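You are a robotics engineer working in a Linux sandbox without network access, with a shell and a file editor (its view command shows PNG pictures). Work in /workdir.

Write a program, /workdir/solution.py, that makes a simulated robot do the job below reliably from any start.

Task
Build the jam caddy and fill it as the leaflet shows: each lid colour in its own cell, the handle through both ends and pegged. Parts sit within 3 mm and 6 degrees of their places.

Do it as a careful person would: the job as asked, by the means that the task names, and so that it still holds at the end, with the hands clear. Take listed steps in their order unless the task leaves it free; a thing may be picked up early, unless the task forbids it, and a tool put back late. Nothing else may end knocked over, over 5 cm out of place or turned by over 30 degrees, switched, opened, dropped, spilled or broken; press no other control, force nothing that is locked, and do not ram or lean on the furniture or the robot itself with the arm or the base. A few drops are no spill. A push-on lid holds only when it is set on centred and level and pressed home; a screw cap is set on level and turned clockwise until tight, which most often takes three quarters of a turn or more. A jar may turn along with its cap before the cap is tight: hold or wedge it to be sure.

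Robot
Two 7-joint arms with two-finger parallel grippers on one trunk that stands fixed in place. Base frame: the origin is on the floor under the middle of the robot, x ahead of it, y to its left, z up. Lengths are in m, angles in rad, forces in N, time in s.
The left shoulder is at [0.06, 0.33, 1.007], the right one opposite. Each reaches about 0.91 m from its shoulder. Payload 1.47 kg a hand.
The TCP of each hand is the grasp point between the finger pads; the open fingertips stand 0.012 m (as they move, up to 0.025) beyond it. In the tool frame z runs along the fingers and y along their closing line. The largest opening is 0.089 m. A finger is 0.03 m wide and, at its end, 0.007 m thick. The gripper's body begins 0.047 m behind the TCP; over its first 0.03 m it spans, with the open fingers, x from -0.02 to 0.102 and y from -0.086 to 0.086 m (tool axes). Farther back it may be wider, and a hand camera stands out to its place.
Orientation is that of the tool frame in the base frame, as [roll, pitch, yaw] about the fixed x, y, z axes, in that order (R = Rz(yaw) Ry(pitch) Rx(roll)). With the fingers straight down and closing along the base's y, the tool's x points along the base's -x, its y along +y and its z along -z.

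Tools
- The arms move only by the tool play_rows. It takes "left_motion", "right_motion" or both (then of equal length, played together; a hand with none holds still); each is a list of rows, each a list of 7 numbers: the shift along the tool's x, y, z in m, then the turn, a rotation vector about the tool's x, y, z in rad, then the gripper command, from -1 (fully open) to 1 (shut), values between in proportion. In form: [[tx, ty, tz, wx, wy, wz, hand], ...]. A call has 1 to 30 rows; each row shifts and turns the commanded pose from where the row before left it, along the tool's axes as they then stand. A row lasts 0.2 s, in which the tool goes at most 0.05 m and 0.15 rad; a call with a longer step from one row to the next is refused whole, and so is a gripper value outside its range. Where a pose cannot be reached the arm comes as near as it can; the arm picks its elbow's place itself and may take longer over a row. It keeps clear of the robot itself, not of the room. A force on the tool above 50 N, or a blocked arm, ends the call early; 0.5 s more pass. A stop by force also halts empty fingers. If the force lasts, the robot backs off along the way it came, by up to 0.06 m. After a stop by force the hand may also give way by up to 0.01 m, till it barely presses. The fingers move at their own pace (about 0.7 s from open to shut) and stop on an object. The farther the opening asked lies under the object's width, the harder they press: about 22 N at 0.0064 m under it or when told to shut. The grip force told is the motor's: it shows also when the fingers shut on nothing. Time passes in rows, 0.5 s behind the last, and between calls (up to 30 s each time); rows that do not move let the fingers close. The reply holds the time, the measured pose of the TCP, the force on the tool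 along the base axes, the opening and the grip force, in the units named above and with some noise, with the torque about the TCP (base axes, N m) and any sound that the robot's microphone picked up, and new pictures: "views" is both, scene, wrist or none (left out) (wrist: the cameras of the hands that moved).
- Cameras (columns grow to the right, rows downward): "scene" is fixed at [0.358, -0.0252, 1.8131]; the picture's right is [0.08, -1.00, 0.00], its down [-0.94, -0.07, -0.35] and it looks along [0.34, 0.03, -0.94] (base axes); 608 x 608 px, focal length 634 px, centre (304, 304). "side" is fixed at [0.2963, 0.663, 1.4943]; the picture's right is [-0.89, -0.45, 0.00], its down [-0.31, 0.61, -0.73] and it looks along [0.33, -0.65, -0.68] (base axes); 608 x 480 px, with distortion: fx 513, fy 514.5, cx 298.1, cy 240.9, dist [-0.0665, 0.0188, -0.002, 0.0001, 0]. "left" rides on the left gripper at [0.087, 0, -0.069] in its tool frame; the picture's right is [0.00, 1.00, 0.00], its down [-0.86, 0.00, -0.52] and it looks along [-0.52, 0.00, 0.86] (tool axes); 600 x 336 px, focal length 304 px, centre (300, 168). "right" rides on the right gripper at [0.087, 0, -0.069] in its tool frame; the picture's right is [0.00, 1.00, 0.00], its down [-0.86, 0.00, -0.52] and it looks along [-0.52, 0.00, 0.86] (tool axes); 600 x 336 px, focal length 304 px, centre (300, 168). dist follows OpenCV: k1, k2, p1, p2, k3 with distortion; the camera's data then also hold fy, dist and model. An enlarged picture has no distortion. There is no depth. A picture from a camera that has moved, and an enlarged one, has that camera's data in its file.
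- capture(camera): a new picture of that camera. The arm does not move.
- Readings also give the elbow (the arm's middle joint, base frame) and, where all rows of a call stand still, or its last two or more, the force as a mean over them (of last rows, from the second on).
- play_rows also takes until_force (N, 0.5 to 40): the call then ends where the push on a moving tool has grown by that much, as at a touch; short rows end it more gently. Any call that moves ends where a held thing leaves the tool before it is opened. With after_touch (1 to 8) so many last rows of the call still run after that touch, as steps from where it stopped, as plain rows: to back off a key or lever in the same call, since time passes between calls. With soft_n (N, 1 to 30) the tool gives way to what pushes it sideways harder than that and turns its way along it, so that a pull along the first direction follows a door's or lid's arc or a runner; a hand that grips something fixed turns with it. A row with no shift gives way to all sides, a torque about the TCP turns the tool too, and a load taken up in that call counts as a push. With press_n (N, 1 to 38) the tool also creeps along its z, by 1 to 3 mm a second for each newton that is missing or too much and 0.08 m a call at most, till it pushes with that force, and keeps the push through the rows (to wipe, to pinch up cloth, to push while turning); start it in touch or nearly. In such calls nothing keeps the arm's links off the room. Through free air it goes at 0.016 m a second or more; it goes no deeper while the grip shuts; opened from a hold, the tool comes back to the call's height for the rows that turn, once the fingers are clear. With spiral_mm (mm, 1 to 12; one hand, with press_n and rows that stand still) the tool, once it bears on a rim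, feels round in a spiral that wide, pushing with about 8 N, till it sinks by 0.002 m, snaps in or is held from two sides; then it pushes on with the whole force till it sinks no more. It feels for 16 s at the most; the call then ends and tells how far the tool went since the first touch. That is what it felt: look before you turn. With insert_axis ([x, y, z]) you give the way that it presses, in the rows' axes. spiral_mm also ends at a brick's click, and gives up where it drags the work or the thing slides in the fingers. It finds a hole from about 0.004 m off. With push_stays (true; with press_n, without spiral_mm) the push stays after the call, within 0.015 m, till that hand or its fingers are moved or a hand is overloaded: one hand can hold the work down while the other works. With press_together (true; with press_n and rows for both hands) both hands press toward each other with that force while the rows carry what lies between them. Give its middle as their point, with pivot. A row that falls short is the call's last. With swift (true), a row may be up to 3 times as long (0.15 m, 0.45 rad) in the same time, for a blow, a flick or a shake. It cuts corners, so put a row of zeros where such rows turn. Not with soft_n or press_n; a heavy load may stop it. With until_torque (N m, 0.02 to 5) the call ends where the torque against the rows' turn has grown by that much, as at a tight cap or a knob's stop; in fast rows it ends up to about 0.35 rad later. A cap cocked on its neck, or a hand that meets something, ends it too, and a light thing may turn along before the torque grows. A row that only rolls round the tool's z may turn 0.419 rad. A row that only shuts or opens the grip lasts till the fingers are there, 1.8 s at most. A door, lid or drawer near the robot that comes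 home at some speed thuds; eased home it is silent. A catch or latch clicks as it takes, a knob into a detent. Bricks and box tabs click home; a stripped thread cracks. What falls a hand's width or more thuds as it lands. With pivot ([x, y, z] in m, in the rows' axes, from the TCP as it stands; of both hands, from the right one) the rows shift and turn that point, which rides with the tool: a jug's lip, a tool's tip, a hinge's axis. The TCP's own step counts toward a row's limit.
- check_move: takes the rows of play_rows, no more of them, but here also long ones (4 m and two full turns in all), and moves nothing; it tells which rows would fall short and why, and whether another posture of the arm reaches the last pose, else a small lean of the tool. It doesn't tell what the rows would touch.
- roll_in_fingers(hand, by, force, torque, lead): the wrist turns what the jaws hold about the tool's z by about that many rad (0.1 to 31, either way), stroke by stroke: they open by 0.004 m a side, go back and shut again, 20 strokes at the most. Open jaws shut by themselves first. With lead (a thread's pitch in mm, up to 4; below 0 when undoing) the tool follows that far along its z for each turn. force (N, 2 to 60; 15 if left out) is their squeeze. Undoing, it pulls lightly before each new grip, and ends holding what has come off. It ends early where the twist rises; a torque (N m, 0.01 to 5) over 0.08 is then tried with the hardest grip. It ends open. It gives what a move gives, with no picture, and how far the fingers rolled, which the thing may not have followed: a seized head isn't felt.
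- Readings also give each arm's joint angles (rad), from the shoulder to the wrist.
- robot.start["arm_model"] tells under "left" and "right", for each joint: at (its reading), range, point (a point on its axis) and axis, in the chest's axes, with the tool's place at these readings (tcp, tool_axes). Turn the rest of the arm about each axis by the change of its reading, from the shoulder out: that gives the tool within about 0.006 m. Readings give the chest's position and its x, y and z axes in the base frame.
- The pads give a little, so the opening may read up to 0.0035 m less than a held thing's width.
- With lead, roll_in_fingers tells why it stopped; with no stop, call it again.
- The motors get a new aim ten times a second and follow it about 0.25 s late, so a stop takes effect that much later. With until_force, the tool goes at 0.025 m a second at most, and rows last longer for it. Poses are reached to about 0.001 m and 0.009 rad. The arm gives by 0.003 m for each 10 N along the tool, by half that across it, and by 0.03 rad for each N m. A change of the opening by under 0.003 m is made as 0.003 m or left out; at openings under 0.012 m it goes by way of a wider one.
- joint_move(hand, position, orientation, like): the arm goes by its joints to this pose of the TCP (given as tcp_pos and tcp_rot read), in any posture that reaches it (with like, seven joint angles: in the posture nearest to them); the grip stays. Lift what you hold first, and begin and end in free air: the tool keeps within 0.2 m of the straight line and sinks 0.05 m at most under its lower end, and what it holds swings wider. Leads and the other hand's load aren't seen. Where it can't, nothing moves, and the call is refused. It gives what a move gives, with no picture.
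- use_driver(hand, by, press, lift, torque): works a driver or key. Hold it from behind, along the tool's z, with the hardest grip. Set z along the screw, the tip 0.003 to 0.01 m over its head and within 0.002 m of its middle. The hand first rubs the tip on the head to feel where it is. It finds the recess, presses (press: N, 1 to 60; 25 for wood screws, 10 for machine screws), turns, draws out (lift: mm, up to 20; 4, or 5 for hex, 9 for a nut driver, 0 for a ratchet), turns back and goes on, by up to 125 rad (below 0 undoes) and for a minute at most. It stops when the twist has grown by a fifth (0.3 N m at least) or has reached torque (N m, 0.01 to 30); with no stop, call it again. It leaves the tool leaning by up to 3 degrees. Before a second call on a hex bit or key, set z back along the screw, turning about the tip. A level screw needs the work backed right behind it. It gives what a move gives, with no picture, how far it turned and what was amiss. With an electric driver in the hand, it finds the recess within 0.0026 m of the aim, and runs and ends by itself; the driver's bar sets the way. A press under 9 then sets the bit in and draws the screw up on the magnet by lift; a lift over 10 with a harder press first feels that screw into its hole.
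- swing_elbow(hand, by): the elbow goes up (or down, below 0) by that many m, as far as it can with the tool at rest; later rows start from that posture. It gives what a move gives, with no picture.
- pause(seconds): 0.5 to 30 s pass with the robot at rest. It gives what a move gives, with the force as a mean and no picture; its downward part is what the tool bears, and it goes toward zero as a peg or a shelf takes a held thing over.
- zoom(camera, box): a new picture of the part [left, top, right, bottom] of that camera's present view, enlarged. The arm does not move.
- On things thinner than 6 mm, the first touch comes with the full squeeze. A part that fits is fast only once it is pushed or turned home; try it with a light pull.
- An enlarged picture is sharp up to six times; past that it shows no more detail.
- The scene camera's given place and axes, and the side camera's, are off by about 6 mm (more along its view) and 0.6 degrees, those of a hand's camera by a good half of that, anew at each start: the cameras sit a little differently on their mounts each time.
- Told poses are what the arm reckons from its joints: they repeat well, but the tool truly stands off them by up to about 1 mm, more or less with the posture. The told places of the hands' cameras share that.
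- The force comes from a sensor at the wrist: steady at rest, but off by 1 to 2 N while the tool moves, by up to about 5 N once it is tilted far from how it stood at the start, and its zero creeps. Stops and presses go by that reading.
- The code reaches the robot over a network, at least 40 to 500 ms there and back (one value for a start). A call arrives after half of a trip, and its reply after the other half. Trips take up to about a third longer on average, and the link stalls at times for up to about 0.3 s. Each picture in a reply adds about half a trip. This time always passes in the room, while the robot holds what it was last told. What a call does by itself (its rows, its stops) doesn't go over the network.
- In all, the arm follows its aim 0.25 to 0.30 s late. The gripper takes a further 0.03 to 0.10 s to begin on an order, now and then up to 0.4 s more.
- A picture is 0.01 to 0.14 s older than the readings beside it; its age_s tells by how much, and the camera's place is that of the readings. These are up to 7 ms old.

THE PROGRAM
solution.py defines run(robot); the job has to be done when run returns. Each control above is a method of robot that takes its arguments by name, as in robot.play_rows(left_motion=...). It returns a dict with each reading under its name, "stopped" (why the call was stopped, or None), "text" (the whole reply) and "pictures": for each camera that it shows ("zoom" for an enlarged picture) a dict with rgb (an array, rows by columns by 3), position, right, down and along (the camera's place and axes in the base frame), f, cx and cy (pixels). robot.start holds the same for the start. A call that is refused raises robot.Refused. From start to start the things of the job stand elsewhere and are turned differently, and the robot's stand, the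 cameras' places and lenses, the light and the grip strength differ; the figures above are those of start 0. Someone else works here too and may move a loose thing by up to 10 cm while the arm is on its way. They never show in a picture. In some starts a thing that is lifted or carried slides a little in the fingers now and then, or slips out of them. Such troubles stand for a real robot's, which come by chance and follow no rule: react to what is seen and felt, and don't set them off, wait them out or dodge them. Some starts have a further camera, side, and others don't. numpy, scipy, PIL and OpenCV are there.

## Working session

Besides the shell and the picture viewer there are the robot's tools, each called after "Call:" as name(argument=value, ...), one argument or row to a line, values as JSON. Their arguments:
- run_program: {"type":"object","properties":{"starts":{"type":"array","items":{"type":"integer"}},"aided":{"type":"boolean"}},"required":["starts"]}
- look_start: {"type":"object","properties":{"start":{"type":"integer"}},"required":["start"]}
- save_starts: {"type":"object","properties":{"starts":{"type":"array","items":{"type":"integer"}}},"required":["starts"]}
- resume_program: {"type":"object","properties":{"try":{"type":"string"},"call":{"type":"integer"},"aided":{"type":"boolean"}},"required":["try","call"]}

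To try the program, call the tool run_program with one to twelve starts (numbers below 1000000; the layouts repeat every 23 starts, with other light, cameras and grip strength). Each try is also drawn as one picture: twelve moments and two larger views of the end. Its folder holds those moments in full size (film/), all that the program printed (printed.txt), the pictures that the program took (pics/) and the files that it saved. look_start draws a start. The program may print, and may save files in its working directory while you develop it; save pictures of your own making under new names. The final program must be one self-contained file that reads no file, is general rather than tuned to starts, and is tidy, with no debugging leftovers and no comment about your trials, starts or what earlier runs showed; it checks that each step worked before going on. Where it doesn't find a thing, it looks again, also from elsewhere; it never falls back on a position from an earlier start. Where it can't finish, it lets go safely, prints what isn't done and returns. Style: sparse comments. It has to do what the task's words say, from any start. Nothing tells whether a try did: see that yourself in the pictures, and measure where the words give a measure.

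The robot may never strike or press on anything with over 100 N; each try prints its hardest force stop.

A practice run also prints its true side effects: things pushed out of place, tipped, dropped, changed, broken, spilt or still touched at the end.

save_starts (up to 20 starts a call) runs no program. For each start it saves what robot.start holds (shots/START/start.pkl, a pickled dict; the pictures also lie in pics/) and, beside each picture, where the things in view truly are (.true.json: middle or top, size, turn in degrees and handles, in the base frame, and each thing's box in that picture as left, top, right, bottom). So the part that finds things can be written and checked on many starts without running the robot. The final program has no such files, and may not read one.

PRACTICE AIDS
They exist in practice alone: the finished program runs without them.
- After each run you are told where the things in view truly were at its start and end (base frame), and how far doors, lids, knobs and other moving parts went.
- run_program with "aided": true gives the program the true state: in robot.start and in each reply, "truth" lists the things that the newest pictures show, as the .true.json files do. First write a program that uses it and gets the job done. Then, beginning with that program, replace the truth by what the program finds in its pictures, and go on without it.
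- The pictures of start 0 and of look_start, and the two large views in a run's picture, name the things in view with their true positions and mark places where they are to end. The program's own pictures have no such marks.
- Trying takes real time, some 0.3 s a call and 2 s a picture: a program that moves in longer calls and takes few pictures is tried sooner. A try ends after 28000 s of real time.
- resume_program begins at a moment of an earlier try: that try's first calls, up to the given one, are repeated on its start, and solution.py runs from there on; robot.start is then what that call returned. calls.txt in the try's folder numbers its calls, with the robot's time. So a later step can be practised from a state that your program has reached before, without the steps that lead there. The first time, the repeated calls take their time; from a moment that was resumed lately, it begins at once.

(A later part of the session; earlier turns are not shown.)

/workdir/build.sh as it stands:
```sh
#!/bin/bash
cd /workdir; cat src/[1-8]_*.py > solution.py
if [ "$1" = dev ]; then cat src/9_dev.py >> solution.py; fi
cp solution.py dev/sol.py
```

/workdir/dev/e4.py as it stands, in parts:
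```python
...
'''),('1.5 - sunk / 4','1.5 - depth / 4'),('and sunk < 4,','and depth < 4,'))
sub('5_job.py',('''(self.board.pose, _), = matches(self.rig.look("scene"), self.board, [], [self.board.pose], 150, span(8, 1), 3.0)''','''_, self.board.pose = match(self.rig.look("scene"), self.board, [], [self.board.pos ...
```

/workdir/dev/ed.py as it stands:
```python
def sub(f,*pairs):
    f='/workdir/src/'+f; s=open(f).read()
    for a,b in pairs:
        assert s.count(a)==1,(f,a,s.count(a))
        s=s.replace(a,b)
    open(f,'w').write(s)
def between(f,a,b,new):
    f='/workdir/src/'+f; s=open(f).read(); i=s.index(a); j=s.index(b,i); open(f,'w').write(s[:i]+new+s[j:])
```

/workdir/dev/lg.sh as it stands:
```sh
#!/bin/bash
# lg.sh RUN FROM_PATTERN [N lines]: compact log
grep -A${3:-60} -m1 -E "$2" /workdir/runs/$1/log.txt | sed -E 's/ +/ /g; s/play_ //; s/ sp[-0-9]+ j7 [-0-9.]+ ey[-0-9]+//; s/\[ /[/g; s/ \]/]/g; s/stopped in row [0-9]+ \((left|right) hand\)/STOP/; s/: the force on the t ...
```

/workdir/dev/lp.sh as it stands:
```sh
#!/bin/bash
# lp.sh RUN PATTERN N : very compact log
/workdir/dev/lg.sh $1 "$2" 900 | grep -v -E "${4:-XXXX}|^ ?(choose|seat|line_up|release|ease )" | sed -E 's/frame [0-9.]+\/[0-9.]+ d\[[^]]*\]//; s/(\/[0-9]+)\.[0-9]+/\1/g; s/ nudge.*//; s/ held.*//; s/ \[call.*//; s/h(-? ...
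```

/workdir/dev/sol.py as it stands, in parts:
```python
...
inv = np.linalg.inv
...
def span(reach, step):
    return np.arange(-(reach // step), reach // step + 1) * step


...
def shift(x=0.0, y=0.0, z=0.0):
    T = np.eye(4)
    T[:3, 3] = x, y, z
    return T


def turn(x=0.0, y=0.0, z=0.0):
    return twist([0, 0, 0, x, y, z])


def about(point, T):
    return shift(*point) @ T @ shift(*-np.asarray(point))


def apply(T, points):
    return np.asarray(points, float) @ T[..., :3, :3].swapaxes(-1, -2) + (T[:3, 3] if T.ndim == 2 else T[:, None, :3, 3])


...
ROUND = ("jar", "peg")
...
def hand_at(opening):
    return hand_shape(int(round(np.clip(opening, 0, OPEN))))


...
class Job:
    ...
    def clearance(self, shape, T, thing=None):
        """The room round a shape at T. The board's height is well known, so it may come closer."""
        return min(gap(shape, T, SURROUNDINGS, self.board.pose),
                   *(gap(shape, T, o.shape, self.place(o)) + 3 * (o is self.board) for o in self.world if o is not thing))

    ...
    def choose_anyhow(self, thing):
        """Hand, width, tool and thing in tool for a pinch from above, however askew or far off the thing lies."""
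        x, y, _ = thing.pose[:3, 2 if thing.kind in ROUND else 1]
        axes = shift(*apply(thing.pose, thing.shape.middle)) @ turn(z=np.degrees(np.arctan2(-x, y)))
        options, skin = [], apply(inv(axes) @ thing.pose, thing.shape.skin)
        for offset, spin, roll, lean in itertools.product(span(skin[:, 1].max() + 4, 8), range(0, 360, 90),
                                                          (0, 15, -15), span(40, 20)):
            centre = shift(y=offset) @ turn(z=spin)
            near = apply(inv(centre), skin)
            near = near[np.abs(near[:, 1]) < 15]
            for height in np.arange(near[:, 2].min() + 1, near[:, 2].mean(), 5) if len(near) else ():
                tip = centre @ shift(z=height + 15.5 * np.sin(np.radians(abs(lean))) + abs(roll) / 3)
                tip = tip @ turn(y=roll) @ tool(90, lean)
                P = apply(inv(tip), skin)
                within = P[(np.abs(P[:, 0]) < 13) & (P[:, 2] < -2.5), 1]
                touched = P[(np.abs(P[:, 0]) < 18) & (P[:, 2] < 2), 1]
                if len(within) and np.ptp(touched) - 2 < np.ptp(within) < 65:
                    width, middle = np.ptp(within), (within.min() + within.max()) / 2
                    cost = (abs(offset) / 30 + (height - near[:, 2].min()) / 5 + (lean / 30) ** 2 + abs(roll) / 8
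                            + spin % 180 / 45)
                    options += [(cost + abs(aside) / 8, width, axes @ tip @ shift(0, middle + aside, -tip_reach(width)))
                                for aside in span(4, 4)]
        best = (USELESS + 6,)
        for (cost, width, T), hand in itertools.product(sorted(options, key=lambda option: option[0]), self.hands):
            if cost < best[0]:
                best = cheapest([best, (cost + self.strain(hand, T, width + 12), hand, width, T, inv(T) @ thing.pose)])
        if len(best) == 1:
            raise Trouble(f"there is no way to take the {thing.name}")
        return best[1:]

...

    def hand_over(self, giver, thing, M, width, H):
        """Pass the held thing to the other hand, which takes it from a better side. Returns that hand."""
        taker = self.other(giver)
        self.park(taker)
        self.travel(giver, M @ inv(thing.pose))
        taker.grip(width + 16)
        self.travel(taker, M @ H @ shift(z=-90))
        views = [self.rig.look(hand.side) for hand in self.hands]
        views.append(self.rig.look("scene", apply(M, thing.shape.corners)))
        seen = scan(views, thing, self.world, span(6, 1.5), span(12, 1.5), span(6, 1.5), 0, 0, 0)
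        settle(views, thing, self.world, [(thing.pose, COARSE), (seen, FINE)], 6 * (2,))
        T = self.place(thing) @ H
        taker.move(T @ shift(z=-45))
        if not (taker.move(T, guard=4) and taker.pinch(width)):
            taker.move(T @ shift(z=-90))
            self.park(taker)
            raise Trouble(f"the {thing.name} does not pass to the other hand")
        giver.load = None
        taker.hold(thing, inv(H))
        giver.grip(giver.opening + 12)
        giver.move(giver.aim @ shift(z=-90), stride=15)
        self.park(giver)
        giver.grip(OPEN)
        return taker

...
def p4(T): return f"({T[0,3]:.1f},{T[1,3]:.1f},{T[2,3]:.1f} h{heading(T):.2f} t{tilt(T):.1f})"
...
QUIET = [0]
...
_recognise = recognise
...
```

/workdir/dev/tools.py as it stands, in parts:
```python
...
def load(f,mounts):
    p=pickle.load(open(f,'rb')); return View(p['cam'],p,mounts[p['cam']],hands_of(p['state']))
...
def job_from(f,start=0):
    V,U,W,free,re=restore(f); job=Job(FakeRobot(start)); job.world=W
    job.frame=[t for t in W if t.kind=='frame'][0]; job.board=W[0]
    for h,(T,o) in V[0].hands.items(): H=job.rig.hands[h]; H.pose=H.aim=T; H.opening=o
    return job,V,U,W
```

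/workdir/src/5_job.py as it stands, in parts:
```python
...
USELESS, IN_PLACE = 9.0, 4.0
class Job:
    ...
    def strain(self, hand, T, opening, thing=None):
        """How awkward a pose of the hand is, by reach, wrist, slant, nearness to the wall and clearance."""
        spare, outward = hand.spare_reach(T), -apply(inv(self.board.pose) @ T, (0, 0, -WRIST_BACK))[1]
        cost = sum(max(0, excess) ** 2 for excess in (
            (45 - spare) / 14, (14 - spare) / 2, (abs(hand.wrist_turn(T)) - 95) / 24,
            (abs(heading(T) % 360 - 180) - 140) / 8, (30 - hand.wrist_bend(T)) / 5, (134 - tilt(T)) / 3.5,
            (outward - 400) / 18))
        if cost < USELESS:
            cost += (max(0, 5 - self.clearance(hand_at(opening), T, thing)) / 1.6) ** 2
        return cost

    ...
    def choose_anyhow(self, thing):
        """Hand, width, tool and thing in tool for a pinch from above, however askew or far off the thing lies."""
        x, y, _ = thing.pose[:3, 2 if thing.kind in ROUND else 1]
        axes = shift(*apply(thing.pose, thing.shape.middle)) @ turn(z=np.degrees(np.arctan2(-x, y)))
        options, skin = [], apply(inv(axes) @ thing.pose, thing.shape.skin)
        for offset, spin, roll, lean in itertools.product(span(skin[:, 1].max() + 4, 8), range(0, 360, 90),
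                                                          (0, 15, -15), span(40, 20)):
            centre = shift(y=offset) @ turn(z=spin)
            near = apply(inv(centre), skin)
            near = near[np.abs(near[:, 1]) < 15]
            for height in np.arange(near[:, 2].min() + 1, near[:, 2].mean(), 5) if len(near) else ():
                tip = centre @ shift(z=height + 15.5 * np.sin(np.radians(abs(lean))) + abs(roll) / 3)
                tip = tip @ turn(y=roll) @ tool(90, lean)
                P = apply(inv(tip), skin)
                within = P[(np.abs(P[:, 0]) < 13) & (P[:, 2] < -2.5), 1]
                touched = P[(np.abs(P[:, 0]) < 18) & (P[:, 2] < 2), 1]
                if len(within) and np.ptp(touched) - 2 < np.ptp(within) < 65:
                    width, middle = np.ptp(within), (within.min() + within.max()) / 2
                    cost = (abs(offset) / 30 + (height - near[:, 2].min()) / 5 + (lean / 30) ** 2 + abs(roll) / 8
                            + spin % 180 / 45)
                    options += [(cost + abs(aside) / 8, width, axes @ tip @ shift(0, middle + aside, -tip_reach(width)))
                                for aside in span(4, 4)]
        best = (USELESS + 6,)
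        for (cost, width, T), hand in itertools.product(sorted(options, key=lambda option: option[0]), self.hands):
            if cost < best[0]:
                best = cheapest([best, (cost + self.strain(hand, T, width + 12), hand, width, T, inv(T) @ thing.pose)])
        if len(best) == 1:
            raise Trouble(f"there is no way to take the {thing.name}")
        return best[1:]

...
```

View /tmp/v.png

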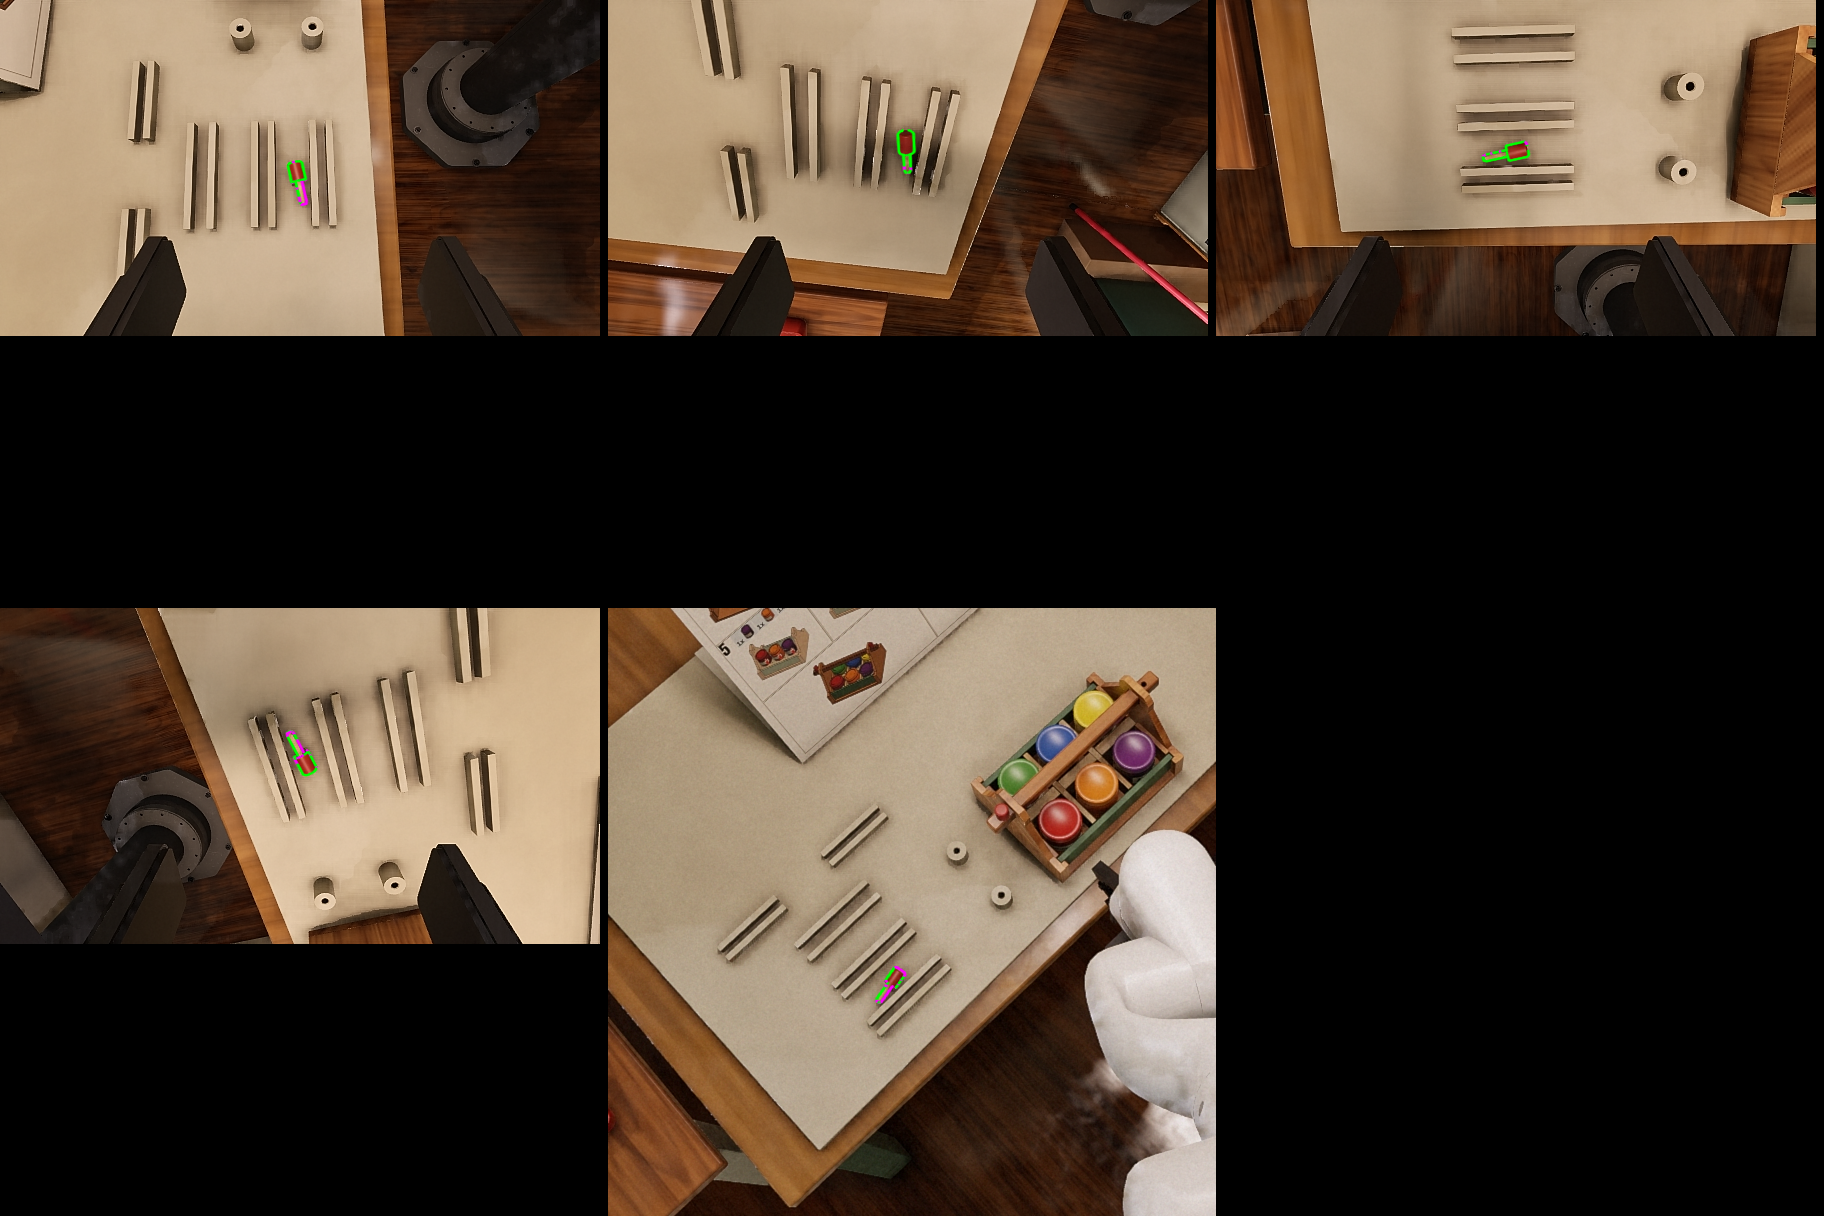

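```bash
cd /workdir && for d in runs/018* runs/020* runs/021*; do n=$(grep -c -E "^hand_over" $d/log.txt); [ $n -gt 0 ] && echo "$d: $(grep -E "^hand_over|TROUBLE|GAVEUP|=>" $d/log.txt | grep -A1 "^hand_over" | sed -E 's/ +/ /g; s/\[call.*//; s/\(.*\)//; s/TROUBLE the//; s/hand_over/HO/' | tr '\n' '|' | cut -c1-330)"; done; dev/lp.sh 020_start71 "738.8,-26.2" 34
```

```text
runs/018_start25: HO left long divider | => long divider  misfit 1.6|--|HO left short divider |HO right short divider | => short divider  misfit 1.9|--|HO left short divider | short divider has slipped from the fingers|HO left short divider | => short divider  misfit 1.1|
runs/018_start26: HO left short divider | => short divider  misfit 0.8|
runs/018_start27: HO right orange jar | orange jar is not where it should be|--|HO right red jar | => red jar  misfit 1.3|--|HO right yellow jar | => yellow jar  misfit 1.6|
runs/018_start28: HO right purple jar | => purple jar  misfit 1.9|--|HO right yellow jar | => yellow jar  misfit 2.1|
runs/018_start31: HO right peg | => peg  misfit 0.6|
runs/018_start33: HO left peg | => peg  misfit 0.9|
runs/020_start56: HO right purple jar | => purple jar  misfit 1.5|
runs/020_start71: HO right peg | peg has slipped from the fingers|
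 -> right 6.0 (738.8,-26.2,760.5 h-177 t164)
 #686 r (738.9,-20.5,834.0 h-177 t164) w88.7 F[0.5 -0.1 -0.3] 
 sight217 peg r30 True 0.8 0.9 (747.0,-27.7,739.9 h27 t92) moved 0.6
 #688 r (738.9,-20.3,834.4 h-177 t164) w21.8 F[0.3 0.1 -0.0] 
 #689 r (738.9,-22.1,797.3 h-177 t164) w21.8 F[0.3 -0.1 -0.2] 
 sight218 peg r0 True 0.8 0.9 (746.8,-27.6,740.0 h28 t92) moved 0.3
 #691 r (738.7,-25.2,761.5 h-177 t164) w21.8 F[0.4 0.2 0.1] 6 
 #692 r (738.5,-25.5,761.4 h-177 t164) w5.4 F[0.2 0.1 0.1] 
 #693 r (738.5,-25.5,786.5 h-177 t164) w5.4 F[0. 0. 0.4] 12 
 #694 r (738.8,-25.7,837.2 h-177 t164) w5.4 F[0.1 0.3 0.2] 
hand_over right peg
 #695 r (612.5,43.2,944.0 h104 t136) w5.4 F[0.2 0.4 0.6] 
 #696 l (400.0,150.0,849.7 h89 t179) w29.6 F[0.6 0.1 -0.3] 
 #697 l (583.3,153.2,1029.1 h104 t136) w29.6 F[-0.3 0.3 -0.2] 
 settle peg 0.8 0.9 d[-0.8 0.4 2.1 1.2 0.3 -0.0]
 #701 l (591.3,123.2,1000.4 h105 t137) w29.6 F[-0.5 0.6 0.] 
 #702 l (597.8,92.5,966.4 h104 t137) w29.6 F[0.2 0.8 0.] 4 
 #703 l (599.1,93.2,966.2 h104 t137) w13.6 F[0.2 0.2 -0.3] 
 #704 r (612.7,43.2,944.1 h105 t136) w16.7 F[0.0 0.3 0.6] 
 #705 r (629.3,-17.8,1009.1 h105 t136) w16.7 F[0.4 0. 0.2] 
 #706 r (399.6,-149.9,908.6 h-89 t179) w16.7 F[0.3 0. 0.3] 
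 #707 joint r (399.8,-149.7,849.4 h-89 t179) w16.7 F[0.5 -0.1 0.4] 
 #708 r (399.8,-149.7,849.7 h-89 t179) w88.7 F[0.3 -0.1 0.2] 
 #709 l (598.2,288.8,924.0 h105 t137) w0.0 F[-0.3 0.5 -0.3] STOP: the
TROUBLE the peg has slipped from the fingers
clear_hands
 #710 r (399.8,-149.7,849.6 h-89 t179) w88.7 F[0.3 -0.1 0.1] STOP: the
 #711 r (399.8,-149.7,849.7 h-89 t179) w88.7 F[0.3 -0.1 0.1] 
 #712 l (598.3,288.8,924.0 h105 t137) w20.1 F[-0.1 0.5 -0.3] 
 #713 l (598.3,288.8,924.0 h105 t137) w20.1 F[-0.0 0.5 -0.2] 10 
 #714 l (400.2,150.2,908.5 h89 t179) w20.1 F[0.4 0.1 -0.1] 
 #715 joint l (400.3,149.9,850.4 h90 t179) w20.1 F[0.3 0.1 0.5] 
 #716 l (400.3,150.1,849.9 h90 t179) w88.7 F[0.8 0.1 0.0] 
check_frame
```

```bash
cd /workdir/dev && cat t47.py | cut -c1-220; python - <<'E'
from ed import *
sub('5_job.py',
("""span(skin[:, 1].max() + 4, 8), range(0, 360, 90),
                                                          (0, 15, -15), span(40, 20)):""",
"""span(skin[:, 1].max() + 4, 8), spins_, (0, 15, -15), span(40, 20)):"""),
("""        options, skin = [], apply(inv(axes) @ thing.pose, thing.shape.skin)
""","""        options, skin = [], apply(inv(axes) @ thing.pose, thing.shape.skin)
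        spins_ = range(0, 360, 15 if thing.kind in ROUND else 90)
"""),
("""                            + spin % 180 / 45)""","""                            + min(spin % 180, -spin % 180) / 45)"""))
E
cd ..; ./build.sh dev; cd dev; cat > t64.py <<'E'
from tools import *
import sol,time; sol.QUIET[0]=9
f='/workdir/runs/020_start71/carve229.pkl'
job,V,U,W=job_from(f); px=pickle.load(open(f,'rb'))['pixels']; t=U[0]; W.remove(t)
sol._recognise(V,t,W,px); W.append(t); P=t.pose; c=apply(P,t.shape.middle)
for dx,a in ((0,0),(5,0),(5,-12),(-2,-12),(5,30),(5,60),(5,78)):
    t.pose=shift(dx)@about(c,turn(z=a))@P; t0=time.time()
    try:
        h,w,T,_=job.choose_anyhow(t); print('@',dx,a,h.side,round(w,1),p4(T),round(job.clearance(hand_at(w+12),T),1),round(time.time()-t0))
    except Trouble: print('@',dx,a,'none',round(time.time()-t0))
E
timeout 550 python t64.py | grep '^@'
```

```text
from t41 import *
from multiprocessing import Pool
def setup(i):
    V,t,W,ref,p,tr=load_case(i); t.pose=pickle.load(open(f'/tmp/pose{i}.pkl','rb'))
    job=Job(FakeRobot(0)); job.world=W+[t]; job.board=W[0]; job.frame=f=[o for o in W if o.kind=='frame'][0]; t.base=f
    t.goal={'slat':shift(-SLAT_X,0,8),'long divider':shift(z=8),'handle':shift(z=HOLE_Z-8),'peg':shift(0,PEG_Y,HOLE_Z-14)}.get(t.kind)
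    if t.kind=='jar':
        t.goal=[g for g in [shift((2*r-1)*CELL_X,(c-1)*CELL_Y,8) for r in (0,1) for c in range(3)] if all(o.parent is None or o.kind!='jar' or norm((o.pose-g)[:3,3])>20 for o in W)][0]
    for h in job.hands: h.pose=h.aim=shift(400,150*h.sign,850)@tool(180-90*h.sign)
    return job,t
def d(T): return f'({T[0,3]:.0f},{T[1,3]:.0f},{T[2,3]:.0f} h{heading(T)%360:.0f} t{tilt(T):.0f})'
def one(i):
    job,t=setup(i); t0=time.time(); out=f'{i} {t.name[:6]} t{tilt(t.pose):.0f}: '
    c=job.choose(t)
    if not c:
        try: h,w,T,held=job.choose_anyhow(t)
        except Trouble as e: return out+'NO WAY'
        out+=f'ANY {h.side[0]} w{w:.0f} {d(T)} c{job.strain(h,T,w+12):.1f}'
        h.pose=h.aim=T; h.opening=w; h.hold(t,held); job.park=lambda h:0; job.release=lambda *a:0; job.lose=lambda *a:0; h.move=lambda *a,**k:0; L=[]; job.travel=lambda h,T:L.append(T)
        job.set_down(h); return out+f' -> {d(L[0])} {time.time()-t0:.0f}s'
    h,w,T,held=c; out+=f'{h.side[0]} w{w:.0f} {d(T)} c{job.strain(h,T,w+16,t):.1f}'; h.opening=w; h.hold(t,held)
    for _ in range(4):
        cost,_,_=job.ending(h,t,w,inv(t.pose))
        if cost<USELESS+5: out+=f' end{cost:.1f}'; break
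        m=job.meeting(h,t)
        if not m: out+=' NO MEETING'; break
        M,w,H=m; out+=f' > w{w:.0f} t{tilt(M@inv(t.pose)):.0f}/{tilt(M@H):.0f}'; h.load=None; h=job.other(h); h.opening=w; h.hold(t,inv(H))
    return out+f' {time.time()-t0:.0f}s'
if __name__=='__main__':
  with Pool(2) as P:
    for r in P.imap(one,list(map(int,sys.argv[1:])) or range(len(C))): print(r,flush=True)
@ 0 0 left 40.6 (580.0,367.4,755.4 h27.34 t180.0) -3.2 6
@ 5 0 left 40.6 (585.0,367.4,755.4 h27.34 t180.0) -3.2 5
@ 5 -12 left 5.0 (584.8,383.3,763.6 h-89.66 t160.0) 0.7 5
@ -2 -12 left 13.0 (573.9,351.7,761.9 h-89.66 t180.0) 0.9 5
@ 5 30 left 40.6 (585.0,367.4,755.4 h27.34 t180.0) -3.2 5
@ 5 60 left 12.6 (582.6,360.9,764.8 h162.34 t137.7) 2.3 4
@ 5 78 left 11.7 (585.3,368.2,765.7 h-179.66 t160.0) 2.0 4
```

```bash
cd /workdir/dev && python - <<'E'
from ed import *
between('5_job.py',"        options, skin = [], apply(inv(axes) @ thing.pose, thing.shape.skin)\n","            near = apply(inv(centre), skin)\n",
"""        options, skin = [], apply(inv(axes) @ thing.pose, thing.shape.skin)
        pitch, angle = (3, 15) if thing.kind == "peg" else (8, 90)
        places = [(spin, offset) for spin in range(0, 360, angle)
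                  for offset in span(apply(turn(z=-spin), skin)[:, 1].max() + 4, pitch)]
        for (spin, offset), roll, lean in itertools.product(places, (0, 15, -15), span(40, 20)):
            centre = turn(z=spin) @ shift(y=offset)
""")
sub('5_job.py',("""        if cost < USELESS:
            cost += (max(0, 5 - self.clearance""","""        if cost < USELESS + 6:
            cost += (max(0, 5 - self.clearance"""))
E
cat ed.py; grep -n -A32 "def choose_anyhow" ../src/5_job.py | sed -n 3,14p; cd ..; ./build.sh dev; cd dev; timeout 550 python t64.py | grep '^@'
```

```text
def sub(f,*pairs):
    f='/workdir/src/'+f; s=open(f).read()
    for a,b in pairs:
        assert s.count(a)==1,(f,a,s.count(a))
        s=s.replace(a,b)
    open(f,'w').write(s)
def between(f,a,b,new):
    f='/workdir/src/'+f; s=open(f).read(); i=s.index(a); j=s.index(b,i); open(f,'w').write(s[:i]+new+s[j:])
165-        x, y, _ = thing.pose[:3, 2 if thing.kind in ROUND else 1]
166-        axes = shift(*apply(thing.pose, thing.shape.middle)) @ turn(z=np.degrees(np.arctan2(-x, y)))
167-        options, skin = [], apply(inv(axes) @ thing.pose, thing.shape.skin)
168-        pitch, angle = (3, 15) if thing.kind == "peg" else (8, 90)
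169-        places = [(spin, offset) for spin in range(0, 360, angle)
170-                  for offset in span(apply(turn(z=-spin), skin)[:, 1].max() + 4, pitch)]
171-        for (spin, offset), roll, lean in itertools.product(places, (0, 15, -15), span(40, 20)):
172-            centre = turn(z=spin) @ shift(y=offset)
173-            near = apply(inv(centre), skin)
174-            near = near[np.abs(near[:, 1]) < 15]
175-            for height in np.arange(near[:, 2].min() + 1, near[:, 2].mean(), 5) if len(near) else ():
176-                tip = centre @ shift(z=height + 15.5 * np.sin(np.radians(abs(lean))) + abs(roll) / 3)
@ 0 0 left 39.2 (583.3,377.3,758.8 h177.34 t165.0) 0.3 11
@ 5 0 left 40.5 (579.0,371.6,759.9 h177.34 t140.0) 1.3 11
@ 5 -12 left 40.0 (578.8,367.8,759.9 h-179.66 t140.0) 1.9 11
@ -2 -12 left 12.6 (573.9,353.2,765.7 h90.34 t160.0) 0.9 11
@ 5 30 left 11.7 (594.2,352.6,765.6 h132.34 t155.2) 0.2 11
@ 5 60 left 11.7 (584.7,360.7,764.9 h162.34 t137.7) 2.6 9
@ 5 78 left 12.6 (590.3,367.8,765.7 h-179.66 t160.0) 2.6 7
```

```bash
cd /workdir && mv dev/options.json dev/options_pegs.json.off && ./build.sh dev && cp -r src keep/src_022; ls dev/*.json
```

```text
dev/drops.old.json
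```

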